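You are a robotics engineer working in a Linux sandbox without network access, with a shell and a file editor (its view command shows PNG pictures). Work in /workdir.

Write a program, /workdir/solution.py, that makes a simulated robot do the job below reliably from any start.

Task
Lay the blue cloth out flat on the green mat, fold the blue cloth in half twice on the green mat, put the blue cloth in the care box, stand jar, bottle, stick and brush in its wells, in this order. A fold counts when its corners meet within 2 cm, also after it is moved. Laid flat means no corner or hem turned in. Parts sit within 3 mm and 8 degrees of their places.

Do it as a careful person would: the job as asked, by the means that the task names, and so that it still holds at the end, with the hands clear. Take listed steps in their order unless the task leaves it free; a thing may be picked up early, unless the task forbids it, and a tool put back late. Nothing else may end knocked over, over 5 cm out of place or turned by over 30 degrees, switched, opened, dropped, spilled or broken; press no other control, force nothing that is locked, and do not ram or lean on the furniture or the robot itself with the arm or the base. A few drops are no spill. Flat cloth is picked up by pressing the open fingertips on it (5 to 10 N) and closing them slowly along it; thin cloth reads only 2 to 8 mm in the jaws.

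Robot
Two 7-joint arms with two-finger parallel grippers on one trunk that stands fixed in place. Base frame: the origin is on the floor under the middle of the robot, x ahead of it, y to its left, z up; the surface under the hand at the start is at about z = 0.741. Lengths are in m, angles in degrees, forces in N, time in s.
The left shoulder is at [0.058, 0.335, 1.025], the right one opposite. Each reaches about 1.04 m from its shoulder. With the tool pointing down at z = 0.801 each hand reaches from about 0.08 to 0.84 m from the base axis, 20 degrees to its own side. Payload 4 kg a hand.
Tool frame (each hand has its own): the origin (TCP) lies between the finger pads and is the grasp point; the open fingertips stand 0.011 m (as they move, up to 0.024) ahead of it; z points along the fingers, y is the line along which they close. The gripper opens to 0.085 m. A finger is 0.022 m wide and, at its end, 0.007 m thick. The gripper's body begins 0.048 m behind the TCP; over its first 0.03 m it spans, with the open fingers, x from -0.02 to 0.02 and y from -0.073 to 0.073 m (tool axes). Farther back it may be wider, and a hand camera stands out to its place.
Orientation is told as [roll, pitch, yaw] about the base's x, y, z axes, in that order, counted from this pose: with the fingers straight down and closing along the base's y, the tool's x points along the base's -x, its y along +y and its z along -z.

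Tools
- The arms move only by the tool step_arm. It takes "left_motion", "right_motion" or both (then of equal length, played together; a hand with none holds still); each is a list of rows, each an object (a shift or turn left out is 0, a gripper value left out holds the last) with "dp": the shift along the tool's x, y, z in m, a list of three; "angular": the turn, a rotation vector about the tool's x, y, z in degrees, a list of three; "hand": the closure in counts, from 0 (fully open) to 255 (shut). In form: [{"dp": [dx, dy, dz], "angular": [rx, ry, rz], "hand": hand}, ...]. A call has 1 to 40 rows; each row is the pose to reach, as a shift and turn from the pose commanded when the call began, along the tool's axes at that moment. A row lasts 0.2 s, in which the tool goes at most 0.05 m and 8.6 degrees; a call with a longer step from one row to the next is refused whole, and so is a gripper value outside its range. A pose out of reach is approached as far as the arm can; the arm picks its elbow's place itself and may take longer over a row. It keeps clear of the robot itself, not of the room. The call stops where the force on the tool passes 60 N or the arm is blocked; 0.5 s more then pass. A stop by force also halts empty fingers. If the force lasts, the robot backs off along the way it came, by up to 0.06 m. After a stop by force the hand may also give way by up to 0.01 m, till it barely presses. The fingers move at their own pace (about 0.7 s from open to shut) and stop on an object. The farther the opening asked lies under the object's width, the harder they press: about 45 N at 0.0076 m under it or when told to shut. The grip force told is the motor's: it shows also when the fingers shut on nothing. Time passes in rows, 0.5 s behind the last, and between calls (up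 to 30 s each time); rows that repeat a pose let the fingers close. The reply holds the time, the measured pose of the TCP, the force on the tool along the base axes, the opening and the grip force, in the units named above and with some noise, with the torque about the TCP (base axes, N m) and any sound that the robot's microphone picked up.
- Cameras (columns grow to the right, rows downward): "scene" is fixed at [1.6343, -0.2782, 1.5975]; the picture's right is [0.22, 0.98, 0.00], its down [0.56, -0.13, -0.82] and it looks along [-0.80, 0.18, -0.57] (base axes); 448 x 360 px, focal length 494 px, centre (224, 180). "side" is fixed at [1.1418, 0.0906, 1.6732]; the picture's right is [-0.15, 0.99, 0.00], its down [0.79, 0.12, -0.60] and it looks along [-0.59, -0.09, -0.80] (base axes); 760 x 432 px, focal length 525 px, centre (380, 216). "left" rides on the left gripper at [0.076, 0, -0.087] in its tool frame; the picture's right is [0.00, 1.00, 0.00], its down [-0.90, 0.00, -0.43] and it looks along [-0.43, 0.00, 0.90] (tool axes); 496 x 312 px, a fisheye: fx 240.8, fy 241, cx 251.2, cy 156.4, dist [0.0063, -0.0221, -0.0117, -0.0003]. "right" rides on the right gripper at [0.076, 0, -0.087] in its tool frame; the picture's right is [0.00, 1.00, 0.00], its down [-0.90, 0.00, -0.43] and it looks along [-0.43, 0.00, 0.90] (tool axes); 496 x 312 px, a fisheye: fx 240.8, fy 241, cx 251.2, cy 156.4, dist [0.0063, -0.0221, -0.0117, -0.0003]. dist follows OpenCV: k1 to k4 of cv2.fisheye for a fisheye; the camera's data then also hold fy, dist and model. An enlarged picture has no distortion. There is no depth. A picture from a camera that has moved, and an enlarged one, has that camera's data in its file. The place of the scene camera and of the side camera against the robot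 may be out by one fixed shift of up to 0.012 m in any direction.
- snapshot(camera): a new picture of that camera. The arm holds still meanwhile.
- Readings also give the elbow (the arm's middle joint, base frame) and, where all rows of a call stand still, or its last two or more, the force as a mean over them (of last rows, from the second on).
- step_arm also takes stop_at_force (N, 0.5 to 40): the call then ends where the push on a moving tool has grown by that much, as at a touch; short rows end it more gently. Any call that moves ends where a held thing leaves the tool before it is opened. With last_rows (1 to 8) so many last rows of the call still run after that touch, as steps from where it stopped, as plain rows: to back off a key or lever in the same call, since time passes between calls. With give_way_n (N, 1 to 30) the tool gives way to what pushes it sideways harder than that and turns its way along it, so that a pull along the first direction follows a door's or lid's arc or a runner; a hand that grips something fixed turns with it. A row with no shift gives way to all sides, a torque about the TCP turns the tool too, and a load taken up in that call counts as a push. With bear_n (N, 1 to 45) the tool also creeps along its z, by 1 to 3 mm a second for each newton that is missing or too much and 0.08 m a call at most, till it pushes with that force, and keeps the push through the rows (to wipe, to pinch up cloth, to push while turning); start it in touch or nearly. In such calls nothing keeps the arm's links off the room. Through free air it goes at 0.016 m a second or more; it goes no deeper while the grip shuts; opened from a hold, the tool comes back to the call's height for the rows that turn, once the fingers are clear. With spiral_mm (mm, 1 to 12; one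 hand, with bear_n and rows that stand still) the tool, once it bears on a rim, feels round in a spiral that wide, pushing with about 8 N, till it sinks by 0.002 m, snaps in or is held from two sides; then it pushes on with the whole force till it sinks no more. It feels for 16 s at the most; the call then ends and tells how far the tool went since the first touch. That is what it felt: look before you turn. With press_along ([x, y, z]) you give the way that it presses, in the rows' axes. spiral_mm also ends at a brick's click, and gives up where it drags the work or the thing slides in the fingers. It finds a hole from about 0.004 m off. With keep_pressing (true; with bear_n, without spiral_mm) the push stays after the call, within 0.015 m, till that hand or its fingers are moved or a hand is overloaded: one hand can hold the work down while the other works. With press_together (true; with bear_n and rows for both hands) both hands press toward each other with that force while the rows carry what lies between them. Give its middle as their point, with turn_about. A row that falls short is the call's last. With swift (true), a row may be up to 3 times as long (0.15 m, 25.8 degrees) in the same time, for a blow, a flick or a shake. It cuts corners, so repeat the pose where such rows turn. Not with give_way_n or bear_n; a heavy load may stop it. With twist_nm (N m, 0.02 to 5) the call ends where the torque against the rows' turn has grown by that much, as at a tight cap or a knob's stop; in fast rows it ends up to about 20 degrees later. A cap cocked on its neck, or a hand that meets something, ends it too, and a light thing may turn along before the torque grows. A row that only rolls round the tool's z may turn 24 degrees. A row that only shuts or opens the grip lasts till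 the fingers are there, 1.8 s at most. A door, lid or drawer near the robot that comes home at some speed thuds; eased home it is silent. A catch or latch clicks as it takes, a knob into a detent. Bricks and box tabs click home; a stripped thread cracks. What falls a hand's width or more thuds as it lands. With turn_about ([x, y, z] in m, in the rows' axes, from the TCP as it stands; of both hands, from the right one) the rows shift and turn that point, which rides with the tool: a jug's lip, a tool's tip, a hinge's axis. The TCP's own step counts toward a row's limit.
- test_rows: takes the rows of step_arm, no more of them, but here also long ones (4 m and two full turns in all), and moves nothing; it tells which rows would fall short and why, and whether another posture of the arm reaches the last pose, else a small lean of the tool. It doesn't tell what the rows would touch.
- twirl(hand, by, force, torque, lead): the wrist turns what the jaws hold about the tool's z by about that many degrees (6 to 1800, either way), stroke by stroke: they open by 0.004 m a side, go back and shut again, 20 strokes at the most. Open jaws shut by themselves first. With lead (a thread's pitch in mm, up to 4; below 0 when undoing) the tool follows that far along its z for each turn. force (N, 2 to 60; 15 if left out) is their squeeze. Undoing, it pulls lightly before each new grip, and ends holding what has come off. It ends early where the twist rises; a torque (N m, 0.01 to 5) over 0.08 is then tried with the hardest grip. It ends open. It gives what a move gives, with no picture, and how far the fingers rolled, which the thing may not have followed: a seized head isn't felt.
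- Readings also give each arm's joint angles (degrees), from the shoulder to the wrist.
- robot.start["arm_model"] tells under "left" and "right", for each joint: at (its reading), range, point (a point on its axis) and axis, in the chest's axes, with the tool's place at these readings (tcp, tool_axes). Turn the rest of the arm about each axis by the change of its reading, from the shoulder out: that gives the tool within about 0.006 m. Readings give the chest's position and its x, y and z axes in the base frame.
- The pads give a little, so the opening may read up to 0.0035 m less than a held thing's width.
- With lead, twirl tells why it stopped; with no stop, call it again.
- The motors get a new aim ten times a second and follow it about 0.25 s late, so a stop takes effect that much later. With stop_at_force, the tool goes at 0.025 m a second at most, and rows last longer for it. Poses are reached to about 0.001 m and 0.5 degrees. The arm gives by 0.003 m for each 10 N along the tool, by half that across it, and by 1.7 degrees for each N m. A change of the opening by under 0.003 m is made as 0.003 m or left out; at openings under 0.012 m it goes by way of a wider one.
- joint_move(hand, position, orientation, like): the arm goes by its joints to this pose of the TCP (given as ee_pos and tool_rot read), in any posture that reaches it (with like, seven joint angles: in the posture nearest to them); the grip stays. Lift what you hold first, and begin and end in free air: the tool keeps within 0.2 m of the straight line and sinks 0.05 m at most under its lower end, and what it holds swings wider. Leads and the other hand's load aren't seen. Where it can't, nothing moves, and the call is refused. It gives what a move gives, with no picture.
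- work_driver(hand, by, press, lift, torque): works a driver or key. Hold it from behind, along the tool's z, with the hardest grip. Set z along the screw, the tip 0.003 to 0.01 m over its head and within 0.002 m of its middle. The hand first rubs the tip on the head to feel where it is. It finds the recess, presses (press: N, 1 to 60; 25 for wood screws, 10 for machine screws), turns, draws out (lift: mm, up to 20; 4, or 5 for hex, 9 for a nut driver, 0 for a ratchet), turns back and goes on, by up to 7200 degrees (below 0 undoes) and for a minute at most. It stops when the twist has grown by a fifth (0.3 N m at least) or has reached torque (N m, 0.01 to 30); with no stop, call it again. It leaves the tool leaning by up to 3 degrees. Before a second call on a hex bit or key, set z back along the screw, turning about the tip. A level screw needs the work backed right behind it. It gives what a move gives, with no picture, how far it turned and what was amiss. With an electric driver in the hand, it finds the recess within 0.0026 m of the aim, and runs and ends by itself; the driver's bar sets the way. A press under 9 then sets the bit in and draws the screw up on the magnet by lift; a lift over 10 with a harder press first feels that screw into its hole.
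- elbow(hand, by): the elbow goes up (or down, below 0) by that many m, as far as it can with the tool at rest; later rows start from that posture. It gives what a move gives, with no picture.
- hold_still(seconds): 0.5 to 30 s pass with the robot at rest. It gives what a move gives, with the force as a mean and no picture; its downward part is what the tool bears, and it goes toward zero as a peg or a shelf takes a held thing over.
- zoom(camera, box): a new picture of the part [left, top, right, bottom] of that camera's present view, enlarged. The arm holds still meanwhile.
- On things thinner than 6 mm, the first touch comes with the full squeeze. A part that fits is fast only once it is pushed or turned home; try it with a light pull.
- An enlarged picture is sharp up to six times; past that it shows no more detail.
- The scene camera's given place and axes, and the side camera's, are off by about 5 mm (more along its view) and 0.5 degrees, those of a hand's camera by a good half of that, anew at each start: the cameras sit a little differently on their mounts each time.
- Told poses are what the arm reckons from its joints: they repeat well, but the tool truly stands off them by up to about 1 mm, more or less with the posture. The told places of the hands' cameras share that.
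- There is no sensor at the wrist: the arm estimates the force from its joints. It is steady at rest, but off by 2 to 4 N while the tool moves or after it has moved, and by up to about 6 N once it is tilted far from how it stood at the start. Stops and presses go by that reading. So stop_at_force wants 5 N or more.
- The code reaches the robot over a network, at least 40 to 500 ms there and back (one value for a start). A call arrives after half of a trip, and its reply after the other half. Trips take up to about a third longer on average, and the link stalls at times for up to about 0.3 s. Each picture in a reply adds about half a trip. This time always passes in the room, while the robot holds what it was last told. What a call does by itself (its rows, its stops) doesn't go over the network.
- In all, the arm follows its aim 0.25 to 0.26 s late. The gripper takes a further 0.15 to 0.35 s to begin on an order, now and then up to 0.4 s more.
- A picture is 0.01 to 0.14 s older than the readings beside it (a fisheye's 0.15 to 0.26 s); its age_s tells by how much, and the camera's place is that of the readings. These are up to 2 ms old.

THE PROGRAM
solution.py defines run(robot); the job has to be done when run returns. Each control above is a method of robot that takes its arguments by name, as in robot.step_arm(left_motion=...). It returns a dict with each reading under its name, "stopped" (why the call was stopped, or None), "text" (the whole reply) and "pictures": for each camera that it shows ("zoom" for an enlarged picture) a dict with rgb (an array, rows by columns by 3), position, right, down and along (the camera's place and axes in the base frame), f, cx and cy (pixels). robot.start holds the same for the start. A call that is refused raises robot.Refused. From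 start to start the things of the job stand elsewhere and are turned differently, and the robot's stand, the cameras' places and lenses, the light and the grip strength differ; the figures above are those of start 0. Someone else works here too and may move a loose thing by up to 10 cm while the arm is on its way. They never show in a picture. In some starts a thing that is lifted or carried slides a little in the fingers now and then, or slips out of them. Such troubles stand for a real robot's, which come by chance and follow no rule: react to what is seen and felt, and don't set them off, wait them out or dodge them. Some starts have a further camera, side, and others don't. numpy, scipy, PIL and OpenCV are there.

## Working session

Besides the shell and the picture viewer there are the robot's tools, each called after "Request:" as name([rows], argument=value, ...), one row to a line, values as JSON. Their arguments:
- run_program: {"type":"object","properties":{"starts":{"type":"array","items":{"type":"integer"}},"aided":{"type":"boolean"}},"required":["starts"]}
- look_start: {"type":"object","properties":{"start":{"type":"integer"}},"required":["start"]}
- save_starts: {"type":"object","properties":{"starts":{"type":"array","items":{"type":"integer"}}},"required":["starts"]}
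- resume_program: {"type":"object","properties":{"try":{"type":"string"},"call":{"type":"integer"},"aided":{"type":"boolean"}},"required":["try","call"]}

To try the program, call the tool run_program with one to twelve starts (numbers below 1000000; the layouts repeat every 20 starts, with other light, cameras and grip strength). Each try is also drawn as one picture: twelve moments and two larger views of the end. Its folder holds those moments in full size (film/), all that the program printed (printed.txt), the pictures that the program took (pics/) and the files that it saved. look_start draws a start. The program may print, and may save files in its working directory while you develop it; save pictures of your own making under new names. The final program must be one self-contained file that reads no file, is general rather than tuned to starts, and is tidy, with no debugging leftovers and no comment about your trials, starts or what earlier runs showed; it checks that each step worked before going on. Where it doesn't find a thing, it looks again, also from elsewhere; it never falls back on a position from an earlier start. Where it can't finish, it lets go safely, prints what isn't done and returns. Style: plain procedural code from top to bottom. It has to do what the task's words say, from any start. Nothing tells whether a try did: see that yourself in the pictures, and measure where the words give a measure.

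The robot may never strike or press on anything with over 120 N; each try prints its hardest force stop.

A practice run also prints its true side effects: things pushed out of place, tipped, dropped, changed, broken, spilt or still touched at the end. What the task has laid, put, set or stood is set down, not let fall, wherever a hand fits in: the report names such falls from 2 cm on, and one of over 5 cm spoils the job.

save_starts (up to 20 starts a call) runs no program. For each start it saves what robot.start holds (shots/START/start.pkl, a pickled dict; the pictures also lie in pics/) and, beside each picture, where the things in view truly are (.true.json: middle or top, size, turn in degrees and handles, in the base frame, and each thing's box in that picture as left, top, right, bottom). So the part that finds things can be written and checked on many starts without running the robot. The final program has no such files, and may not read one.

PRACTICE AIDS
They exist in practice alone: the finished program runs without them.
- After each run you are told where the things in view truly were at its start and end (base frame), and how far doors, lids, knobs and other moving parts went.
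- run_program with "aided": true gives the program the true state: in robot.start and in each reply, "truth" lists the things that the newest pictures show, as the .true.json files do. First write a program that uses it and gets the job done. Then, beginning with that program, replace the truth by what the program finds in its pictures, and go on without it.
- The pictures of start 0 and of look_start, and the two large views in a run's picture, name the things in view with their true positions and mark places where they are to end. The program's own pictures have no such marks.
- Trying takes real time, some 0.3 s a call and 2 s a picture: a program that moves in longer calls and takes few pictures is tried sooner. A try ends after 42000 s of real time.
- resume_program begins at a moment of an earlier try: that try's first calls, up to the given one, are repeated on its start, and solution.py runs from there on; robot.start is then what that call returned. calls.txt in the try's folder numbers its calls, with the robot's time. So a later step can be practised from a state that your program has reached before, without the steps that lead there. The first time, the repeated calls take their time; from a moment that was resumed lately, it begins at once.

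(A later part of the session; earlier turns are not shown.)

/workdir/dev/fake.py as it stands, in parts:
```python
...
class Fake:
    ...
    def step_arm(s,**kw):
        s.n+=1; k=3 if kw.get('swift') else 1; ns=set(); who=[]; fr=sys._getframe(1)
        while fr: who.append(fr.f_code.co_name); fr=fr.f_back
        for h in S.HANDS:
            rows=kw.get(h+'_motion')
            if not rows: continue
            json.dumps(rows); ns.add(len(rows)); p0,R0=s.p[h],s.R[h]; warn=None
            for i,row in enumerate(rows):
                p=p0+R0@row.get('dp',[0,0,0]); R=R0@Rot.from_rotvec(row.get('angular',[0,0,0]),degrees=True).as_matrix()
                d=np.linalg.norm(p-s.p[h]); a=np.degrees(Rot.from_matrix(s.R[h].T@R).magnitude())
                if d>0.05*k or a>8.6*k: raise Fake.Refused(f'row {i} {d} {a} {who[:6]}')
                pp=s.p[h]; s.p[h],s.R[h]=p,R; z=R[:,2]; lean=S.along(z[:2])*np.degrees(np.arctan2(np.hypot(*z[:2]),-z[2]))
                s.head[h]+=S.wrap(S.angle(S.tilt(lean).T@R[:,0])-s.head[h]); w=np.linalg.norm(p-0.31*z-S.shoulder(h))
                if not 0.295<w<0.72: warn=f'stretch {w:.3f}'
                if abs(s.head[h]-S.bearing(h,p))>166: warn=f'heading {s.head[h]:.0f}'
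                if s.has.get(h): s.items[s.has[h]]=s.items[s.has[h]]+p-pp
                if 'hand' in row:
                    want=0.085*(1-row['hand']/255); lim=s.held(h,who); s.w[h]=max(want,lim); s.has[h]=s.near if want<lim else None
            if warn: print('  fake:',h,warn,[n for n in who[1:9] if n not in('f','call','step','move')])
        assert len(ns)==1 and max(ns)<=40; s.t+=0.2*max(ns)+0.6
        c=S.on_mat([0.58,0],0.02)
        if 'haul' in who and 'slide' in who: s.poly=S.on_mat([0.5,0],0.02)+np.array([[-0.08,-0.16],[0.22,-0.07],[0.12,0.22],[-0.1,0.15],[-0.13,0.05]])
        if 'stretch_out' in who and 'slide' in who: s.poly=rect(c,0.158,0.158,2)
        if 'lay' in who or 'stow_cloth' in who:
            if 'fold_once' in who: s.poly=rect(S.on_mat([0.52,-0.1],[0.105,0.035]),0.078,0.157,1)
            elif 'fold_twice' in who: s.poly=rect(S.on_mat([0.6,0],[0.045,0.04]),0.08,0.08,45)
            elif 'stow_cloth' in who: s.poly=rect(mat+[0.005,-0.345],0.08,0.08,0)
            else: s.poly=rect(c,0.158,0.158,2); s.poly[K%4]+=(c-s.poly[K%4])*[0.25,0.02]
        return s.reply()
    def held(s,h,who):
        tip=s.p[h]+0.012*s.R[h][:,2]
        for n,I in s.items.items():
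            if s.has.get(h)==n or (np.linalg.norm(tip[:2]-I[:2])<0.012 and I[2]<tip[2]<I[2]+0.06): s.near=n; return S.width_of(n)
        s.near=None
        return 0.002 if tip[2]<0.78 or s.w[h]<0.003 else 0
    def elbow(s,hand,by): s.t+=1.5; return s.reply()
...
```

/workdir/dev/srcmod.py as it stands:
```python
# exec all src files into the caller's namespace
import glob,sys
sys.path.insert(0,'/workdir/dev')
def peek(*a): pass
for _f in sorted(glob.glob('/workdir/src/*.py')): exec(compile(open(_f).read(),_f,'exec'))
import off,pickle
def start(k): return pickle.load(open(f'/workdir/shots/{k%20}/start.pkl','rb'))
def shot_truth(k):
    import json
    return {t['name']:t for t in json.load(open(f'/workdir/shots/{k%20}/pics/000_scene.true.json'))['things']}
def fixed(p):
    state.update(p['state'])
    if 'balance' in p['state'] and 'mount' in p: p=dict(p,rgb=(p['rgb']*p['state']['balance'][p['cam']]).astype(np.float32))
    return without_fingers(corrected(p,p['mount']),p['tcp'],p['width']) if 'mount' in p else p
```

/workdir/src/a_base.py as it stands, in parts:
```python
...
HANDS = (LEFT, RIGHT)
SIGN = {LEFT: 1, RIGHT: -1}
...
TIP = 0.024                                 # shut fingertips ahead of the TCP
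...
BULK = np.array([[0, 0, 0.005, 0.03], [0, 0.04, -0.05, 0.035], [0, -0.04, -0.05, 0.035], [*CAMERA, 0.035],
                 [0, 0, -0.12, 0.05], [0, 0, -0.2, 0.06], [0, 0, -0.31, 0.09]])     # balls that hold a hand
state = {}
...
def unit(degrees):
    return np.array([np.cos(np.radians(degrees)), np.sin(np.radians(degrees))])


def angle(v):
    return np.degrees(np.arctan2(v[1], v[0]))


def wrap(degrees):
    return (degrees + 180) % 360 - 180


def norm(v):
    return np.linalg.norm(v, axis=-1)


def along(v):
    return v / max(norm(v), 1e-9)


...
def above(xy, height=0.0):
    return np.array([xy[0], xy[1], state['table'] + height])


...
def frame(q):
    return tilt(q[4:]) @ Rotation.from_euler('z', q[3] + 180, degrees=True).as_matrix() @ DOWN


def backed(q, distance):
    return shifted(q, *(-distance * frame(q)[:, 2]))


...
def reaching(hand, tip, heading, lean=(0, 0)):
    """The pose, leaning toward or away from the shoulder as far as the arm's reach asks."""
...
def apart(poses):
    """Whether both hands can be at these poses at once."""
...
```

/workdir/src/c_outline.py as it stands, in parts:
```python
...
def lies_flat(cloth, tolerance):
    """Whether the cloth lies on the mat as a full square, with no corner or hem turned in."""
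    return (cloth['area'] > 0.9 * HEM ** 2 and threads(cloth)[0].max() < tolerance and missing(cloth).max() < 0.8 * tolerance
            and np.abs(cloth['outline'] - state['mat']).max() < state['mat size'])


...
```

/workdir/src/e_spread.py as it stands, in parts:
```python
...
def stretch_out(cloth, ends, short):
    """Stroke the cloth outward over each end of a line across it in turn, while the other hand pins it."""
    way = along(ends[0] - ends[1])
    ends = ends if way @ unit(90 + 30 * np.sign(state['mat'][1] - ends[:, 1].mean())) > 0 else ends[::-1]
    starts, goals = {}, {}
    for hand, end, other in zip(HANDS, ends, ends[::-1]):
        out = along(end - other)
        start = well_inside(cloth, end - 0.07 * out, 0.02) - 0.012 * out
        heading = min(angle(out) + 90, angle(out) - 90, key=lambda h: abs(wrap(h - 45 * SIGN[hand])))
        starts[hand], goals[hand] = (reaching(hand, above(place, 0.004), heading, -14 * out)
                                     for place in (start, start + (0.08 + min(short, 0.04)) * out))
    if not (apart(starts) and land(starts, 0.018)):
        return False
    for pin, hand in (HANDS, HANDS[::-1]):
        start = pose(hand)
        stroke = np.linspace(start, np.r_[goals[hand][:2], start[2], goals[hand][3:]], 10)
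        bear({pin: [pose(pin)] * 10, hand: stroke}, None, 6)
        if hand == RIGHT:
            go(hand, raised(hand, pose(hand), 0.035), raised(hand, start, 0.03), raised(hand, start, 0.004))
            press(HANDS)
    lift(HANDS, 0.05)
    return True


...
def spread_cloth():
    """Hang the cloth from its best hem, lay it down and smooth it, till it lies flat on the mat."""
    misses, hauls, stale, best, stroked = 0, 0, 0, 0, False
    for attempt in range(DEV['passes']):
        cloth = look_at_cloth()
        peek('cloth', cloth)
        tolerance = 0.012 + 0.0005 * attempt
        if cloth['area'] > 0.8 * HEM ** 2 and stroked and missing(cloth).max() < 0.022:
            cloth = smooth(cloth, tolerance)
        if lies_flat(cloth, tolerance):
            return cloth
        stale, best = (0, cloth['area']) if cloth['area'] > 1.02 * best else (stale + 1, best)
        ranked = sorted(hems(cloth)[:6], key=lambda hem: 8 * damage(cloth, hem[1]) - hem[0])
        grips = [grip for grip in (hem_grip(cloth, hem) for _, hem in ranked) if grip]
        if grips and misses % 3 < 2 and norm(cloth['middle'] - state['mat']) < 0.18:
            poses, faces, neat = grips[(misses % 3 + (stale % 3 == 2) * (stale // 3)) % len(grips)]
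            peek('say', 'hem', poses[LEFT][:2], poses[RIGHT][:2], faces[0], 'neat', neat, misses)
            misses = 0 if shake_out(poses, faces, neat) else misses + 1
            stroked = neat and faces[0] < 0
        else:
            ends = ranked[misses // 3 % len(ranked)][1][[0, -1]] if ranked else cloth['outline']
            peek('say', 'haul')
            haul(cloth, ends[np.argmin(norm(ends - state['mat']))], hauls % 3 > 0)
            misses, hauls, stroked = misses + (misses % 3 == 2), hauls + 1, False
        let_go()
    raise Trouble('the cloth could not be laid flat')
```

```bash
cd /workdir; sed -i "s/tolerance = 0.012 + 0.0005 \* attempt/tolerance = 0.0135 + 0.0005 * attempt/" src/e_spread.py; sed -i "s/missing(cloth).max() < 0.8 \* tolerance/missing(cloth).max() < 0.6 * tolerance/" src/c_outline.py
sed -i "s/if 'stretch_out' in who and 'slide' in who:/if 'stretch_out' in who and 'lift' in who:/; s/return 0.002 if tip\[2\]<0.78/return 0.003 if tip[2]<0.78/; s/or s.w\[h\]<0.003 else 0/or s.w[h]<0.004 else 0/; s/\*\[0.25,0.02\]/*([0.18,0.02] if K%3 else [0.02,0.18])/" dev/fake.py; bash dev/mk.sh dev/u8.py; for k in 0 1 2 3 5 6; do echo == $k; rm -f tmp/notes.txt; python3 dev/fake.py $k 2>&1 | tail -6 | cut -c1-250; grep -c stretch tmp/notes.txt; done; cat tmp/notes.txt | cut -c1-150
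```

```text
1601 solution.py
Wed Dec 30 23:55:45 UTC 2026
== 0
cloth_part 192.2 the cloth could not be laid flat
[] (0.202, 9.4)
calls 91 time 192
0
== 1
cloth_part 215.9 the cloth could not be laid flat
[] (0.178, 13.1)
calls 92 time 216
12
== 2
cloth_part 209.8 the cloth could not be laid flat
[] (0.252, 9.6)
calls 91 time 210
12
== 3
cloth_part 192.3 the cloth could not be laid flat
[] (0.228, 11.1)
calls 91 time 192
0
== 5
  fake: right stretch 0.295 ['lift', 'let_go', 'spread_cloth', 'cloth_part', 'guarded']
  fake: right stretch 0.280 ['bear', 'knead', 'stroke_out', 'shake_out', 'spread_cloth', 'cloth_part']
  fake: right stretch 0.295 ['lift', 'let_go', 'spread_cloth', 'cloth_part', 'guarded']
cloth_part 212.3 the cloth could not be laid flat
[] (0.252, 11.1)
calls 91 time 212
12
== 6
cloth_part 211.3 the cloth could not be laid flat
[] (0.252, 11.1)
calls 91 time 211
12
11.1 cloth (0.27, [101, 282, 106, 184, 59, 221]) sides [154, 287, 213, 77] gaps [9, 3, 30, 11] slack 238
11.1 haul
28.5 cloth (0.27, [101, 282, 106, 184, 59, 221]) sides [307, 283, 303, 314] gaps [2, 2, 43, 3] slack 62
28.5 hem [0.6277, 0.1154] [0.7188, -0.1481] 1.0 neat True 0
36.9 pinch ('l', 0.003, 30.0) ('r', 0.003, 30.0)
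40.7 taut 0.0032 0.282 [0, 0, 0] 0.003 0.003
57.1 cloth (0.27, [101, 282, 106, 184, 59, 221]) sides [287, 313, 316, 316] gaps [2, 3, 3, 2] slack 31
57.1 hem [0.456, 0.0557] [0.4642, -0.2291] -1.0 neat True 0
65.5 pinch ('l', 0.003, 30.0) ('r', 0.003, 30.0)
68.3 taut -0.0029 0.2849 [0, 0, 0] 0.003 0.003
88.5 cloth (0.27, [101, 282, 106, 184, 59, 221]) sides [287, 313, 316, 316] gaps [2, 3, 3, 2] slack 31
88.5 stretch 7 [[0.7422, -0.2308], [0.7272, 0.0514]] 0.0313
88.5 stretch 8 [[0.6909, -0.2344], [0.6763, 0.0566]] 0.0225
88.5 stretch 7 [[0.7422, -0.2308], [0.7272, 0.0514]] 0.0313
88.5 hem [0.456, 0.0557] [0.4642, -0.2291] -1.0 neat True 0
96.9 pinch ('l', 0.003, 30.0) ('r', 0.003, 30.0)
99.7 taut -0.0029 0.2849 [0, 0, 0] 0.003 0.003
119.9 cloth (0.27, [101, 282, 106, 184, 59, 221]) sides [287, 313, 316, 316] gaps [2, 3, 3, 2] slack 31
119.9 stretch 7 [[0.7422, -0.2308], [0.7272, 0.0514]] 0.0313
119.9 stretch 8 [[0.6909, -0.2344], [0.6763, 0.0566]] 0.0225
119.9 stretch 7 [[0.7422, -0.2308], [0.7272, 0.0514]] 0.0313
119.9 hem [0.456, 0.0557] [0.4642, -0.2291] -1.0 neat True 0
128.3 pinch ('l', 0.003, 30.0) ('r', 0.003, 30.0)
131.1 taut -0.0029 0.2849 [0, 0, 0] 0.003 0.003
151.3 cloth (0.27, [101, 282, 106, 184, 59, 221]) sides [287, 313, 316, 316] gaps [2, 3, 3, 2] slack 31
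151.3 stretch 7 [[0.7422, -0.2308], [0.7272, 0.0514]] 0.0313
151.3 stretch 8 [[0.6909, -0.2344], [0.6763, 0.0566]] 0.0225
151.3 stretch 7 [[0.7422, -0.2308], [0.7272, 0.0514]] 0.0313
151.3 hem [0.456, 0.0557] [0.4642, -0.2291] -1.0 neat True 0
159.7 pinch ('l', 0.003, 30.0) ('r', 0.003, 30.0)
162.5 taut -0.0029 0.2849 [0, 0, 0] 0.003 0.003
182.7 cloth (0.27, [101, 282, 106, 184, 59, 221]) sides [287, 313, 316, 316] gaps [2, 3, 3, 2] slack 31
182.7 stretch 7 [[0.7422, -0.2308], [0.7272, 0.0514]] 0.0313
182.7 stretch 8 [[0.6909, -0.2344], [0.6763, 0.0566]] 0.0225
182.7 stretch 7 [[0.7422, -0.2308], [0.7272, 0.0514]] 0.0313
182.7 hem [0.456, 0.0557] [0.4642, -0.2291] -1.0 neat True 0
191.1 pinch ('l', 0.003, 30.0) ('r', 0.003, 30.0)
193.9 taut -0.0029 0.2849 [0, 0, 0] 0.003 0.003
```

```bash
cd /workdir; sed -i "s/end - 0.07 \* out, 0.02) - 0.012 \* out/end - 0.045 * out, 0.02) - 0.012 * out/; s/start + (0.08 + min(short, 0.04)) \* out/start + (0.055 + min(short, 0.04)) * out/" src/e_spread.py; cat > tmp/v6.py <<'E'
import sys; sys.path.insert(0,'/workdir/dev')
from srcmod import *
state.update(table=0.741,chest=np.array([0,0,1.025]))
for mat in ([0.51,-0.15],[0.6,-0.05],[0.71,0.05],[0.71,-0.15]):
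    state['mat']=np.array(mat); c=np.clip([0.58,0],state['mat']-0.02,state['mat']+0.02)
    for ends in ([[c+[dx,0.14],c+[dx,-0.14]] for dx in(-0.14,0,0.14)]+[[c+[0.14,dy],c+[-0.14,dy]] for dy in(-0.14,0.01,0.14)]):
        ends=np.array(ends); way=along(ends[0]-ends[1])
        ends = ends if way @ unit(90 + 30 * np.sign(state['mat'][1] - ends[:, 1].mean())) > 0 else ends[::-1]
        st={}
        for hand,end,other in zip(HANDS,ends,ends[::-1]):
            out=along(end-other); start=end-0.057*out
            heading = min(angle(out) + 90, angle(out) - 90, key=lambda h: abs(wrap(h - 45 * SIGN[hand])))
            st[hand]=reaching(hand,above(start,0.004),heading,-14*out)
        left, right = (backed(st[hand], TIP)[:3] + BULK[:, :3] @ frame(st[hand]).T for hand in HANDS)
        room = norm(left[:, None] - right) - BULK[:, 3] - BULK[:, 3:]
        print(mat,[np.round(q[[0,1,3,4,5]],2).tolist() for q in st.values()],apart(st),room.min().round(3),np.unravel_index(room.argmin(),room.shape)[0])
E
python3 tmp/v6.py
```

```text
[0.51, -0.15] [[0.39, -0.05, 0.0, -0.0, -14.0], [0.39, -0.21, 0.0, -0.0, 14.0]] True 0.054 1
[0.51, -0.15] [[0.53, -0.05, 0.0, -0.0, -14.0], [0.53, -0.21, 0.0, -0.0, 14.0]] True 0.054 1
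[0.51, -0.15] [[0.67, -0.05, -0.0, -0.0, -14.0], [0.67, -0.21, 0.0, -0.0, 14.0]] True 0.054 1
[0.51, -0.15] [[0.45, -0.27, 90.0, 14.0, -0.0], [0.61, -0.27, -90.0, -14.0, -0.0]] True 0.054 1
[0.51, -0.15] [[0.61, -0.12, 90.0, -3.95, -8.24], [0.45, -0.12, -90.0, 14.0, -0.0]] True 0.041 2
[0.51, -0.15] [[0.61, 0.01, 90.0, -13.14, -0.51], [0.45, 0.01, -90.0, 14.0, -0.0]] True 0.053 2
[0.6, -0.05] [[0.44, 0.05, 0.0, -0.0, -14.0], [0.44, -0.11, -0.0, -0.0, 14.0]] True 0.054 1
[0.6, -0.05] [[0.58, 0.05, 0.0, -0.0, -14.0], [0.58, -0.11, -0.0, -0.0, 14.0]] True 0.054 1
[0.6, -0.05] [[0.72, 0.05, -0.0, -0.0, -14.0], [0.72, -0.11, 0.0, -0.0, 14.0]] True 0.054 1
[0.6, -0.05] [[0.5, -0.17, 90.0, 14.0, -0.0], [0.66, -0.17, -90.0, -14.0, -0.0]] True 0.054 1
[0.6, -0.05] [[0.66, -0.02, 90.0, -4.51, -5.57], [0.5, -0.02, -90.0, 14.0, -0.0]] True 0.041 2
[0.6, -0.05] [[0.66, 0.11, 90.0, -12.13, -0.7], [0.5, 0.11, -90.0, 14.0, -0.0]] True 0.052 2
[0.71, 0.05] [[0.55, 0.11, -0.0, -0.0, -14.0], [0.55, -0.05, -0.0, -0.0, 14.0]] True 0.054 1
[0.71, 0.05] [[0.69, 0.11, -0.0, -0.0, -14.0], [0.69, -0.05, 0.0, -0.0, 14.0]] True 0.054 1
[0.71, 0.05] [[0.83, 0.11, -0.0, 13.45, -17.87], [0.83, -0.05, 0.0, 15.03, 19.49]] True 0.067 1
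[0.71, 0.05] [[0.61, -0.11, 90.0, 14.0, -0.0], [0.77, -0.11, -90.0, 6.03, 6.3]] True 0.029 1
[0.71, 0.05] [[0.61, 0.04, 90.0, 14.0, -0.0], [0.77, 0.04, -90.0, 12.57, 13.93]] False 0.012 6
[0.71, 0.05] [[0.77, 0.17, 90.0, 3.54, -4.05], [0.61, 0.17, -90.0, 14.0, -0.0]] True 0.031 2
[0.71, -0.15] [[0.55, -0.05, -0.0, -0.0, -14.0], [0.55, -0.21, 0.0, -0.0, 14.0]] True 0.054 1
[0.71, -0.15] [[0.69, -0.05, 0.0, -0.0, -14.0], [0.69, -0.21, 0.0, -0.0, 14.0]] True 0.054 1
[0.71, -0.15] [[0.83, -0.05, 0.0, 19.72, -23.76], [0.83, -0.21, -0.0, 10.87, 15.72]] True 0.071 1
[0.71, -0.15] [[0.61, -0.27, 90.0, 20.72, -7.41], [0.77, -0.27, -90.0, 1.93, 1.45]] True 0.043 1
[0.71, -0.15] [[0.77, -0.12, 90.0, 17.22, -19.86], [0.61, -0.12, -90.0, 14.0, -0.0]] False 0.009 6
[0.71, -0.15] [[0.77, 0.01, 90.0, 9.67, -10.76], [0.61, 0.01, -90.0, 14.0, -0.0]] True 0.021 6
```

```bash
cd /workdir; sed -i "s/for place in (start, start + (0.055 + min(short, 0.04)) \* out))/for place in (start, on_mat(start + (0.055 + min(short, 0.04)) * out, 0.195)))/" src/e_spread.py; bash dev/mk.sh dev/u8.py; for k in 1 2 6; do echo == $k; rm -f tmp/notes.txt; python3 dev/fake.py $k 2>&1 | tail -6 | cut -c1-250; grep -c stretch tmp/notes.txt; done
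```

```text
1601 solution.py
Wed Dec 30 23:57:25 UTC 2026
== 1
[(113.3, (0.26, [101, 245, 123, 154, 70, 202])), (True, [101, 245, 123, 154, 70, 202]), (True, [101, 245, 123, 154, 70, 202]), (True, [101, 245, 123, 154, 70, 202])] (0.159, 194.3)
calls 94 time 197
1
== 2
[(106.2, (0.28, [93, 268, 134, 182, 80, 218])), (True, [93, 268, 134, 182, 80, 218]), (True, [93, 268, 134, 182, 80, 218]), (True, [93, 268, 134, 182, 80, 218])] (0.234, 188.2)
calls 92 time 191
1
== 6
[(105.9, (0.27, [101, 282, 106, 184, 59, 221])), (True, [101, 282, 106, 184, 59, 221]), (True, [101, 282, 106, 184, 59, 221]), (True, [101, 282, 106, 184, 59, 221])] (0.234, 187.9)
calls 91 time 191
1
```

Request:
run_program(starts=[20,21,22,23,24,25,26,27,28,29,30,31], aided=true)

```text
start 20: the program ran to its end; ended at 369 s after 150 calls; force stops 0; side effects: none; picture: runs/029_start20/film.png
truly, at the start (base frame, m): blue cloth middle [0.78, 0.292, 0.759], its own corners [[0.661, 0.288, 0.741], [0.763, 0.268, 0.741], [0.91, 0.366, 0.741], [0.758, 0.218, 0.741]], 27% lying open; green mat top [0.61, 0.0, 0.741], turned -90.0 degrees; care box top [0.615, -0.345, 0.746], turned -90.0 degrees; polish jar middle [0.505, 0.228, 0.764], turned 25.0 degrees; dip bottle middle [0.521, 0.35, 0.777], turned 100.0 degrees; rouge stick middle [0.405, 0.465, 0.769], turned -119.0 degrees; dusting brush middle [0.518, 0.285, 0.777], turned -69.0 degrees; walnut care box middle [0.58, -0.345, 0.755], turned -90.0 degrees
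truly, at the end (base frame, m): blue cloth middle [0.586, -0.004, 0.743], its own corners [[0.43, -0.163, 0.742], [0.432, 0.155, 0.742], [0.736, 0.149, 0.762], [0.719, -0.158, 0.742]], 96% lying open; green mat top [0.61, 0.0, 0.741], turned -90.0 degrees; care box top [0.615, -0.345, 0.746], turned -90.0 degrees; polish jar middle [0.505, 0.228, 0.764], turned 25.0 degrees; dip bottle middle [0.521, 0.35, 0.777], turned 100.0 degrees; rouge stick middle [0.405, 0.465, 0.769], turned -119.0 degrees; dusting brush middle [0.518, 0.285, 0.777], turned -69.0 degrees; walnut care box middle [0.58, -0.345, 0.755], turned -90.0 degrees
  ! 262.6 smooth/stretch_out None ['row 3 (row 3: the arm would meet the other arm; short by 0.005 m and 0.0 degrees)']
  ! 314.6 smooth/stretch_out stopped in row 3 (right hand): the held thing left the tool; the comma 
cloth_part 368.6 the cloth could not be laid flat
[] (0.215, 303.9)

start 21: the program ran to its end; ended at 224 s after 108 calls; force stops 0; side effects: none; picture: runs/029_start21/film.png
truly, at the start (base frame, m): blue cloth middle [0.753, 0.34, 0.758], its own corners [[0.637, 0.357, 0.741], [0.737, 0.342, 0.741], [0.877, 0.406, 0.741], [0.726, 0.272, 0.741]], 26% lying open; green mat top [0.61, 0.05, 0.741], turned -90.0 degrees; care box top [0.615, -0.295, 0.746], turned -90.0 degrees; polish jar middle [0.519, 0.359, 0.763], turned 53.0 degrees; dip bottle middle [0.66, 0.492, 0.777], turned -113.0 degrees; rouge stick middle [0.456, 0.497, 0.769], turned 116.0 degrees; dusting brush middle [0.512, 0.42, 0.777], turned 12.0 degrees; walnut care box middle [0.58, -0.295, 0.755], turned -90.0 degrees
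truly, at the end (base frame, m): blue cloth middle [0.523, 0.017, 0.744], its own corners [[0.59, 0.176, 0.744], [0.595, 0.148, 0.744], [0.605, -0.122, 0.744], [0.593, -0.137, 0.751]], 48% lying open; green mat top [0.61, 0.05, 0.741], turned -90.0 degrees; care box top [0.615, -0.295, 0.746], turned -90.0 degrees; polish jar middle [0.519, 0.359, 0.763], turned 53.0 degrees; dip bottle middle [0.66, 0.492, 0.777], turned -113.0 degrees; rouge stick middle [0.456, 0.497, 0.769], turned 116.0 degrees; dusting brush middle [0.512, 0.42, 0.777], turned 12.0 degrees; walnut care box middle [0.58, -0.295, 0.755], turned -90.0 degrees
  ! 212.9 pinch/lift stopped in row 2 (left hand): the held thing left the tool; the comman 
[(165.7, (0.99, [309, 445, 316, 308, 436, 313])), (True, [12, 318, 317, 306, 305, 2]), (False, [28, 298, 313, 270, 285, 20])] (0.179, 42.6)

start 22: the program ran to its end; ended at 260 s after 106 calls; force stops 0; side effects: none; picture: runs/029_start22/film.png
truly, at the start (base frame, m): blue cloth middle [0.689, 0.198, 0.759], its own corners [[0.575, 0.231, 0.741], [0.663, 0.201, 0.74], [0.843, 0.229, 0.741], [0.653, 0.122, 0.741]], 28% lying open; green mat top [0.56, -0.1, 0.741], turned -90.0 degrees; care box top [0.565, -0.445, 0.746], turned -90.0 degrees; polish jar middle [0.515, 0.188, 0.763], turned 91.0 degrees; dip bottle middle [0.401, 0.339, 0.777], turned 24.0 degrees; rouge stick middle [0.5, 0.245, 0.769], turned 130.0 degrees; dusting brush middle [0.446, 0.227, 0.777], turned -143.0 degrees
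truly, at the end (base frame, m): blue cloth middle [0.501, -0.049, 0.746], its own corners [[0.431, -0.238, 0.742], [0.517, -0.003, 0.742], [0.503, 0.161, 0.741], [0.686, -0.074, 0.746]], 66% lying open; green mat top [0.56, -0.1, 0.741], turned -90.0 degrees; care box top [0.565, -0.445, 0.746], turned -90.0 degrees; polish jar middle [0.515, 0.188, 0.763], turned 91.0 degrees; dip bottle middle [0.401, 0.339, 0.777], turned 24.0 degrees; rouge stick middle [0.5, 0.245, 0.769], turned 130.0 degrees; dusting brush middle [0.446, 0.227, 0.777], turned -143.0 degrees; walnut care box middle [0.53, -0.445, 0.755], turned -90.0 degrees
  ! 109.5 lay/carry stopped in row 5 (right hand): the held thing left the tool; the comma 
  ! 209.2 pinch/lift stopped in row 2 (right hand): the held thing left the tool; the comma 
cloth_part 259.9 the cloth could not be laid flat
[] (0.326, 2.8)

start 23: the program ran to its end; ended at 300 s after 140 calls; force stops 0; side effects: none; picture: runs/029_start23/film.png
truly, at the start (base frame, m): blue cloth middle [0.662, 0.196, 0.76], its own corners [[0.535, 0.237, 0.743], [0.641, 0.211, 0.741], [0.783, 0.225, 0.741], [0.626, 0.105, 0.742]], 28% lying open; green mat top [0.56, -0.05, 0.741], turned -90.0 degrees; care box top [0.565, -0.395, 0.746], turned -90.0 degrees; polish jar middle [0.419, 0.383, 0.763], turned 174.0 degrees; dip bottle middle [0.533, 0.378, 0.777], turned 17.0 degrees; rouge stick middle [0.445, 0.229, 0.769], turned 25.0 degrees; dusting brush middle [0.377, 0.237, 0.777], turned -53.0 degrees; walnut care box middle [0.53, -0.395, 0.755], turned -90.0 degrees
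truly, at the end (base frame, m): blue cloth middle [0.601, -0.022, 0.75], its own corners [[0.719, 0.0, 0.743], [0.647, -0.104, 0.747], [0.666, -0.078, 0.745], [0.705, 0.012, 0.742]], 29% lying open; green mat top [0.56, -0.05, 0.741], turned -90.0 degrees; care box top [0.565, -0.395, 0.746], turned -90.0 degrees; polish jar middle [0.419, 0.383, 0.763], turned 174.0 degrees; dip bottle middle [0.533, 0.378, 0.777], turned 17.0 degrees; rouge stick middle [0.445, 0.229, 0.769], turned 25.0 degrees; dusting brush middle [0.377, 0.237, 0.777], turned -53.0 degrees; walnut care box middle [0.53, -0.395, 0.755], turned -90.0 degrees
[(153.2, (0.98, [308, 446, 315, 311, 436, 313])), (True, [10, 322, 317, 313, 308, 6]), (True, [127, 97, 18, 31, 131, 101]), (False, [127, 94, 18, 32, 130, 98])] (0.2, 276.2)

start 24: the program ran to its end; ended at 428 s after 174 calls; force stops 0; side effects: care cloth is still touched; picture: runs/029_start24/film.png
truly, at the start (base frame, m): blue cloth middle [0.75, 0.194, 0.758], its own corners [[0.632, 0.23, 0.741], [0.715, 0.162, 0.741], [0.896, 0.226, 0.741], [0.72, 0.146, 0.741]], 27% lying open; green mat top [0.61, -0.1, 0.741], turned -90.0 degrees; care box top [0.615, -0.445, 0.746], turned -90.0 degrees; polish jar middle [0.516, 0.341, 0.763], turned 37.0 degrees; dip bottle middle [0.445, 0.187, 0.777], turned -8.0 degrees; rouge stick middle [0.426, 0.27, 0.769], turned -152.0 degrees; dusting brush middle [0.559, 0.205, 0.777], turned 16.0 degrees
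truly, at the end (base frame, m): blue cloth middle [0.558, -0.069, 0.744], its own corners [[0.422, 0.102, 0.742], [0.683, 0.051, 0.743], [0.677, -0.187, 0.763], [0.403, -0.217, 0.743]], 85% lying open; green mat top [0.61, -0.1, 0.741], turned -90.0 degrees; care box top [0.615, -0.445, 0.746], turned -90.0 degrees; polish jar middle [0.516, 0.341, 0.763], turned 37.0 degrees; dip bottle middle [0.445, 0.187, 0.777], turned -8.0 degrees; rouge stick middle [0.426, 0.27, 0.769], turned -152.0 degrees; dusting brush middle [0.559, 0.205, 0.777], turned 16.0 degrees; walnut care box middle [0.58, -0.445, 0.755], turned -90.0 degrees
  ! 152.2 smooth/stretch_out stopped in row 3 (right hand): the held thing left the tool; the comma 
  ! 212.4 smooth/stretch_out stopped in row 3 (right hand): the held thing left the tool; the comma 
  ! 241.0 pinch/lift stopped in row 2 (left hand): the held thing left the tool; the comman 
  ! 267.8 smooth/stretch_out stopped in row 4 (right hand): the held thing left the tool; the comma 
  ! 275.3 stretch_out/lift stopped in row 3 (left hand): the held thing left the tool; the comman 
  ! 325.3 smooth/stretch_out stopped in row 3 (right hand): the held thing left the tool; the comma 
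  ! 333.1 stretch_out/lift stopped in row 4 (left hand): the held thing left the tool; the comman 
  ! 349.5 smooth/stretch_out stopped in row 3 (right hand): the held thing left the tool; the comma 
cloth_part 428.0 time
[] (0.265, 323.8)

start 25: the program ran to its end; ended at 403 s after 193 calls; force stops 0; side effects: none; picture: runs/029_start25/film.png
truly, at the start (base frame, m): blue cloth middle [0.675, 0.167, 0.761], its own corners [[0.562, 0.206, 0.741], [0.654, 0.179, 0.74], [0.805, 0.167, 0.741], [0.639, 0.085, 0.742]], 28% lying open; green mat top [0.51, -0.1, 0.741], turned -90.0 degrees; care box top [0.515, -0.445, 0.746], turned -90.0 degrees; polish jar middle [0.404, 0.166, 0.763], turned -88.0 degrees; dip bottle middle [0.346, 0.23, 0.777], turned 8.0 degrees; rouge stick middle [0.535, 0.307, 0.769], turned 68.0 degrees; dusting brush middle [0.335, 0.286, 0.777], turned -109.0 degrees; walnut care box middle [0.48, -0.445, 0.755], turned -90.0 degrees
truly, at the end (base frame, m): blue cloth middle [0.507, -0.057, 0.744], its own corners [[0.37, 0.081, 0.742], [0.629, 0.119, 0.742], [0.68, -0.187, 0.742], [0.372, -0.232, 0.742]], 91% lying open; green mat top [0.51, -0.1, 0.741], turned -90.0 degrees; care box top [0.515, -0.445, 0.746], turned -90.0 degrees; polish jar middle [0.404, 0.166, 0.763], turned -88.0 degrees; dip bottle middle [0.346, 0.23, 0.777], turned 8.0 degrees; rouge stick middle [0.535, 0.307, 0.769], turned 68.0 degrees; dusting brush middle [0.335, 0.286, 0.777], turned -109.0 degrees
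  ! 110.0 let_go/lift stopped in row 3 (left hand): the held thing left the tool; the comman 
  ! 133.3 smooth/stretch_out stopped in row 3 (right hand): the held thing left the tool; the comma 
  ! 139.6 stretch_out/lift stopped in row 4 (left hand): the held thing left the tool; the comman 
  ! 160.2 smooth/stretch_out stopped in row 3 (right hand): the held thing left the tool; the comma 
  ! 180.9 smooth/stretch_out stopped in row 3 (right hand): the held thing left the tool; the comma 
  ! 188.0 stretch_out/lift stopped in row 4 (left hand): the held thing left the tool; the comman 
  ! 209.9 smooth/stretch_out stopped in row 3 (right hand): the held thing left the tool; the comma 
  ! 216.2 stretch_out/lift stopped in row 4 (left hand): the held thing left the tool; the comman 
  ! 238.2 smooth/stretch_out stopped in row 3 (right hand): the held thing left the tool; the comma 
  ! 245.5 stretch_out/lift stopped in row 4 (left hand): the held thing left the tool; the comman 
  ! 267.3 smooth/stretch_out stopped in row 3 (right hand): the held thing left the tool; the comma 
  ! 268.2 smooth/stretch_out None ['row 2 (row 2: the arm would meet the other arm; short by 0.008 m and 0.0 degrees)']
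  ! 298.4 smooth/stretch_out stopped in row 3 (right hand): the held thing left the tool; the comma 
  ! 304.8 stretch_out/lift stopped in row 4 (left hand): the held thing left the tool; the comman 
  ! 324.2 smooth/stretch_out stopped in row 3 (right hand): the held thing left the tool; the comma 
  ! 330.5 stretch_out/lift stopped in row 4 (left hand): the held thing left the tool; the comman 
  ! 348.4 smooth/stretch_out stopped in row 3 (right hand): the held thing left the tool; the comma 
  ! 354.6 stretch_out/lift stopped in row 4 (left hand): the held thing left the tool; the comman 
  ! 397.1 let_go/lift stopped in row 2 (left hand): the held thing left the tool; the comman 
cloth_part 402.8 time
[] (0.231, 402.8)

start 26: the program ran to its end; ended at 475 s after 214 calls; force stops 0; side effects: none; picture: runs/029_start26/film.png
truly, at the start (base frame, m): blue cloth middle [0.674, 0.183, 0.755], its own corners [[0.549, 0.17, 0.743], [0.65, 0.178, 0.741], [0.818, 0.254, 0.741], [0.642, 0.12, 0.741]], 27% lying open; green mat top [0.56, -0.1, 0.741], turned -90.0 degrees; care box top [0.565, -0.445, 0.746], turned -90.0 degrees; polish jar middle [0.378, 0.197, 0.763], turned -167.0 degrees; dip bottle middle [0.388, 0.259, 0.777], turned -66.0 degrees; rouge stick middle [0.548, 0.151, 0.769], turned 75.0 degrees; dusting brush middle [0.593, 0.341, 0.777], turned 109.0 degrees; walnut care box middle [0.53, -0.445, 0.755], turned -90.0 degrees
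truly, at the end (base frame, m): blue cloth middle [0.552, -0.072, 0.744], its own corners [[0.405, 0.07, 0.742], [0.69, 0.088, 0.742], [0.714, -0.223, 0.742], [0.425, -0.232, 0.744]], 89% lying open; green mat top [0.56, -0.1, 0.741], turned -90.0 degrees; care box top [0.565, -0.445, 0.746], turned -90.0 degrees; polish jar middle [0.378, 0.197, 0.763], turned -167.0 degrees; dip bottle middle [0.388, 0.259, 0.777], turned -66.0 degrees; rouge stick middle [0.548, 0.151, 0.769], turned 75.0 degrees; dusting brush middle [0.593, 0.341, 0.777], turned 109.0 degrees
  ! 181.9 smooth/stretch_out stopped in row 3 (right hand): the held thing left the tool; the comma 
  ! 188.1 stretch_out/lift stopped in row 4 (left hand): the held thing left the tool; the comman 
  ! 208.6 smooth/stretch_out None ['row 2 (row 2: the arm would meet the other arm; short by 0.004 m and 0.0 degrees)']
  ! 279.2 smooth/stretch_out stopped in row 3 (right hand): the held thing left the tool; the comma 
  ! 303.0 smooth/stretch_out stopped in row 3 (right hand): the held thing left the tool; the comma 
  ! 309.3 stretch_out/lift stopped in row 4 (left hand): the held thing left the tool; the comman 
  ! 329.5 smooth/stretch_out None ['row 3 (row 3: the arm would meet the other arm; short by 0.006 m and 0.0 degrees)']
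  ! 359.7 smooth/stretch_out None ['row 3 (row 3: the arm would meet the other arm; short by 0.015 m and 0.0 degrees)']
  ! 391.6 stretch_out/lift stopped in row 4 (left hand): the held thing left the tool; the comman 
cloth_part 475.4 time
[] (0.263, 289.8)

start 27: the program ran to its end; ended at 200 s after 151 calls; force stops 0; side effects: none; picture: runs/029_start27/film.png
truly, at the start (base frame, m): blue cloth middle [0.707, 0.236, 0.76], its own corners [[0.593, 0.257, 0.741], [0.676, 0.227, 0.74], [0.841, 0.278, 0.741], [0.679, 0.177, 0.741]], 24% lying open; green mat top [0.61, -0.05, 0.741], turned -90.0 degrees; care box top [0.615, -0.395, 0.746], turned -90.0 degrees; polish jar middle [0.455, 0.283, 0.763], turned -108.0 degrees; dip bottle middle [0.606, 0.359, 0.777], turned -47.0 degrees; rouge stick middle [0.668, 0.375, 0.769], turned -21.0 degrees; dusting brush middle [0.575, 0.298, 0.777], turned 87.0 degrees; walnut care box middle [0.58, -0.395, 0.755], turned -90.0 degrees
truly, at the end (base frame, m): blue cloth middle [0.693, 0.202, 0.754], its own corners [[0.6, 0.273, 0.741], [0.677, 0.229, 0.74], [0.849, 0.243, 0.762], [0.638, 0.047, 0.742]], 37% lying open; green mat top [0.61, -0.05, 0.741], turned -90.0 degrees; care box top [0.615, -0.395, 0.746], turned -90.0 degrees; polish jar middle [0.455, 0.283, 0.763], turned -108.0 degrees; dip bottle middle [0.606, 0.359, 0.777], turned -47.0 degrees; rouge stick middle [0.668, 0.375, 0.769], turned -21.0 degrees; dusting brush middle [0.575, 0.298, 0.777], turned 87.0 degrees; walnut care box middle [0.58, -0.395, 0.755], turned -90.0 degrees
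one ['row 1 (row 1: joint 1 at its end (1 is at the shoulder); short by 0.01 m and 0.0 degrees)']
  ! 56.1 spread_cloth/look_at_cloth None ['row 1 (row 1: joint 1 at its end (1 is at the shoulder); short by 0.016 m and 0.0 degrees)']
  ! 60.3 spread_cloth/look_at_cloth None ['row 1 (row 1: joint 1 at its end (1 is at the shoulder); short by 0.017 m and 0.0 degrees)']
  ! 82.7 spread_cloth/haul None ['row 3 (row 3: joint 1 at its end (1 is at the shoulder); short by 0.019 m and 2.0 degrees)']
  ! 86.6 let_go/lift None ['row 2 (row 2: joint 1 at its end (1 is at the shoulder); short by 0.012 m and 0.0 degrees)']
  ! 90.2 spread_cloth/look_at_cloth None ['row 1 (row 1: joint 1 at its end (1 is at the shoulder); short by 0.01 m and 0.0 degrees)']
  ! 94.6 spread_cloth/look_at_cloth None ['row 1 (row 1: joint 1 at its end (1 is at the shoulder); short by 0.009 m and 0.0 degrees)']
  ! 98.9 spread_cloth/look_at_cloth None ['row 1 (row 1: joint 1 at its end (1 is at the shoulder); short by 0.015 m and 0.0 degrees)']
  ! 103.2 spread_cloth/look_at_cloth None ['row 1 (row 1: joint 1 at its end (1 is at the shoulder); short by 0.022 m and 0.0 degrees)']
  ! 113.4 pinch/land None ['row 3 (row 3: joint 1 at its end (1 is at the shoulder); short by 0.01 m and 1.0 degrees)']
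  ! 114.6 let_go/lift None ['row 2 (row 2: joint 1 at its end (1 is at the shoulder); short by 0.012 m and 0.0 degrees)']
  ! 118.5 spread_cloth/look_at_cloth None ['row 1 (row 1: joint 1 at its end (1 is at the shoulder); short by 0.01 m and 0.0 degrees)']
  ! 122.7 spread_cloth/look_at_cloth None ['row 1 (row 1: joint 1 at its end (1 is at the shoulder); short by 0.01 m and 1.0 degrees)']
  ! 127.0 spread_cloth/look_at_cloth None ['row 1 (row 1: joint 1 at its end (1 is at the shoulder); short by 0.016 m and 0.0 degrees)']
  ! 131.3 spread_cloth/look_at_cloth None ['row 1 (row 1: joint 1 at its end (1 is at the shoulder); short by 0.021 m and 0.0 degrees)']
  ! 137.3 haul/land None ['row 1 (row 1: joint 1 at its end (1 is at the shoulder); short by 0.016 m and 0.0 degrees)']
  ! 159.3 pinch/land None ['row 5 (row 5: joint 1 at its end (1 is at the shoulder); short by 0.059 m and 3.0 degrees)']
  ! 175.0 pinch/land None ['row 4 (row 4: joint 1 at its end (1 is at the shoulder); short by 0.009 m and 1.0 degrees)']
  ! 192.9 haul/land None ['row 4 (row 4: joint 1 at its end (1 is at the shoulder); short by 0.029 m and 2.0 degrees)']
cloth_part 200.3 the cloth could not be laid flat
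[] (0.271, 170.9)

start 28: the program ran to its end; ended at 208 s after 99 calls; force stops 0; side effects: none; picture: runs/029_start28/film.png
truly, at the start (base frame, m): blue cloth middle [0.659, 0.123, 0.759], its own corners [[0.548, 0.148, 0.741], [0.644, 0.109, 0.741], [0.791, 0.177, 0.741], [0.623, 0.043, 0.742]], 29% lying open; green mat top [0.51, -0.15, 0.741], turned -90.0 degrees; care box top [0.515, -0.495, 0.746], turned -90.0 degrees; polish jar middle [0.332, 0.242, 0.763], turned 135.0 degrees; dip bottle middle [0.407, 0.249, 0.777], turned -65.0 degrees; rouge stick middle [0.376, 0.109, 0.769], turned 44.0 degrees; dusting brush middle [0.351, 0.154, 0.777], turned -10.0 degrees; walnut care box middle [0.48, -0.495, 0.755], turned -90.0 degrees
truly, at the end (base frame, m): blue cloth middle [0.518, -0.11, 0.745], its own corners [[0.57, 0.053, 0.742], [0.593, 0.028, 0.744], [0.596, -0.247, 0.742], [0.588, -0.264, 0.745]], 48% lying open; green mat top [0.51, -0.15, 0.741], turned -90.0 degrees; care box top [0.515, -0.495, 0.746], turned -90.0 degrees; polish jar middle [0.332, 0.242, 0.763], turned 135.0 degrees; dip bottle middle [0.407, 0.249, 0.777], turned -65.0 degrees; rouge stick middle [0.376, 0.109, 0.769], turned 44.0 degrees; dusting brush middle [0.351, 0.154, 0.777], turned -10.0 degrees; walnut care box middle [0.48, -0.495, 0.755], turned -90.0 degrees
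  ! 135.9 smooth/stretch_out stopped in row 3 (right hand): the held thing left the tool; the comma 
  ! 142.1 stretch_out/lift stopped in row 4 (left hand): the held thing left the tool; the comman 
  ! 197.5 pinch/lift stopped in row 2 (left hand): the held thing left the tool; the comman 
[(146.9, (0.99, [306, 434, 317, 312, 444, 306])), (True, [19, 324, 318, 313, 307, 9]), (False, [34, 301, 318, 275, 292, 19])] (0.285, 181.3)

start 29: the program ran to its end; ended at 262 s after 113 calls; force stops 0; side effects: none; picture: runs/029_start29/film.png
truly, at the start (base frame, m): blue cloth middle [0.734, 0.141, 0.758], its own corners [[0.625, 0.186, 0.741], [0.713, 0.167, 0.74], [0.871, 0.124, 0.741], [0.707, 0.061, 0.743]], 24% lying open; green mat top [0.61, -0.15, 0.741], turned -90.0 degrees; care box top [0.615, -0.495, 0.746], turned -90.0 degrees; polish jar middle [0.52, 0.123, 0.763], turned -129.0 degrees; dip bottle middle [0.481, 0.259, 0.777], turned 50.0 degrees; rouge stick middle [0.434, 0.146, 0.769], turned 85.0 degrees; dusting brush middle [0.629, 0.244, 0.777], turned 178.0 degrees
truly, at the end (base frame, m): blue cloth middle [0.607, -0.483, 0.75], its own corners [[0.671, -0.396, 0.763], [0.674, -0.417, 0.75], [0.685, -0.417, 0.747], [0.662, -0.396, 0.76]], 27% lying open; green mat top [0.61, -0.15, 0.741], turned -90.0 degrees; care box top [0.615, -0.495, 0.746], turned -90.0 degrees; polish jar middle [0.52, 0.123, 0.763], turned -129.0 degrees; dip bottle middle [0.481, 0.259, 0.777], turned 50.0 degrees; rouge stick middle [0.434, 0.146, 0.769], turned 85.0 degrees; dusting brush middle [0.629, 0.244, 0.777], turned 178.0 degrees; walnut care box middle [0.58, -0.495, 0.755], turned -90.0 degrees
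[(130.9, (0.99, [310, 448, 319, 304, 435, 315])), (True, [14, 318, 319, 305, 306, 3]), (True, [22, 29, 10, 12, 25, 35]), (True, [25, 30, 9, 11, 26, 34])] (0.227, 257.6)

start 30: the program ran to its end; ended at 288 s after 140 calls; force stops 0; side effects: none; picture: runs/029_start30/film.png
truly, at the start (base frame, m): blue cloth middle [0.833, 0.165, 0.76], its own corners [[0.727, 0.224, 0.741], [0.81, 0.17, 0.741], [0.972, 0.124, 0.741], [0.776, 0.123, 0.741]], 28% lying open; green mat top [0.71, -0.1, 0.741], turned -90.0 degrees; care box top [0.715, -0.445, 0.746], turned -90.0 degrees; polish jar middle [0.667, 0.325, 0.763], turned 136.0 degrees; dip bottle middle [0.539, 0.364, 0.777], turned -157.0 degrees; rouge stick middle [0.6, 0.279, 0.769], turned -126.0 degrees; dusting brush middle [0.598, 0.155, 0.777], turned 33.0 degrees
truly, at the end (base frame, m): blue cloth middle [0.631, -0.083, 0.744], its own corners [[0.761, 0.086, 0.742], [0.555, 0.061, 0.748], [0.521, -0.244, 0.756], [0.792, -0.226, 0.743]], 85% lying open; green mat top [0.71, -0.1, 0.741], turned -90.0 degrees; care box top [0.715, -0.445, 0.746], turned -90.0 degrees; polish jar middle [0.667, 0.325, 0.763], turned 136.0 degrees; dip bottle middle [0.539, 0.364, 0.777], turned -157.0 degrees; rouge stick middle [0.6, 0.279, 0.769], turned -126.0 degrees; dusting brush middle [0.598, 0.155, 0.777], turned 33.0 degrees; walnut care box middle [0.68, -0.445, 0.755], turned -90.0 degrees
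  ! 68.8 shake_out/tauten stopped in row 4 (left hand): the held thing left the tool; the comman 
  ! 154.3 pinch/lift stopped in row 2 (right hand): the held thing left the tool; the comma 
  ! 242.3 smooth/look_at_cloth None ['row 1 (row 1: the arm would meet the other arm; short by 0.004 m and 0.0 degrees)']
  ! 247.4 smooth/look_at_cloth None ['row 1 (row 1: the arm would meet the other arm; short by 0.027 m and 0.0 degrees)']
  ! 252.3 smooth/look_at_cloth None ['row 1 (row 1: the arm would meet the other arm; short by 0.016 m and 0.0 degrees)']
  ! 257.1 smooth/look_at_cloth None ['row 1 (row 1: the arm would meet the other arm; short by 0.023 m and 0.0 degrees)']
  ! 262.7 pinch/land None ['row 1 (row 1: the arm would meet the other arm; short by 0.027 m and 0.0 degrees)']
  ! 266.7 spread_cloth/look_at_cloth None ['row 1 (row 1: the arm would meet the other arm; short by 0.027 m and 0.0 degrees)']
  ! 271.6 spread_cloth/look_at_cloth None ['row 1 (row 1: the arm would meet the other arm; short by 0.032 m and 0.0 degrees)']
  ! 276.6 spread_cloth/look_at_cloth None ['row 1 (row 1: the arm would meet the other arm; short by 0.032 m and 0.0 degrees)']
  ! 281.9 spread_cloth/look_at_cloth None ['row 1 (row 1: the arm would meet the other arm; short by 0.032 m and 0.0 degrees)']
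  ! 287.4 pinch/land None ['row 1 (row 1: the arm would meet the other arm; short by 0.033 m and 0.0 degrees)']
cloth_part 287.4 the cloth could not be laid flat
[] (0.274, 217.3)

start 31: the program ran to its end; ended at 204 s after 95 calls; force stops 0; side effects: none; picture: runs/029_start31/film.png
truly, at the start (base frame, m): blue cloth middle [0.699, 0.183, 0.76], its own corners [[0.586, 0.22, 0.741], [0.677, 0.184, 0.741], [0.845, 0.2, 0.741], [0.656, 0.139, 0.743]], 25% lying open; green mat top [0.56, -0.05, 0.741], turned -90.0 degrees; care box top [0.565, -0.395, 0.746], turned -90.0 degrees; polish jar middle [0.408, 0.33, 0.763], turned 129.0 degrees; dip bottle middle [0.427, 0.212, 0.777], turned 164.0 degrees; rouge stick middle [0.569, 0.233, 0.769], turned -92.0 degrees; dusting brush middle [0.404, 0.267, 0.777], turned 176.0 degrees; walnut care box middle [0.53, -0.395, 0.755], turned -90.0 degrees
truly, at the end (base frame, m): blue cloth middle [0.524, -0.084, 0.744], its own corners [[0.589, 0.074, 0.745], [0.602, 0.051, 0.742], [0.598, -0.224, 0.745], [0.594, -0.242, 0.743]], 49% lying open; green mat top [0.56, -0.05, 0.741], turned -90.0 degrees; care box top [0.565, -0.395, 0.746], turned -90.0 degrees; polish jar middle [0.408, 0.33, 0.763], turned 129.0 degrees; dip bottle middle [0.427, 0.212, 0.777], turned 164.0 degrees; rouge stick middle [0.569, 0.233, 0.769], turned -92.0 degrees; dusting brush middle [0.404, 0.267, 0.777], turned 176.0 degrees; walnut care box middle [0.53, -0.395, 0.755], turned -90.0 degrees
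  ! 136.7 stretch_out/lift stopped in row 4 (left hand): the held thing left the tool; the comman 
[(141.4, (0.96, [309, 429, 313, 304, 441, 304])), (True, [8, 315, 317, 310, 312, 7]), (False, [27, 298, 316, 275, 293, 19])] (0.249, 178.5)
```

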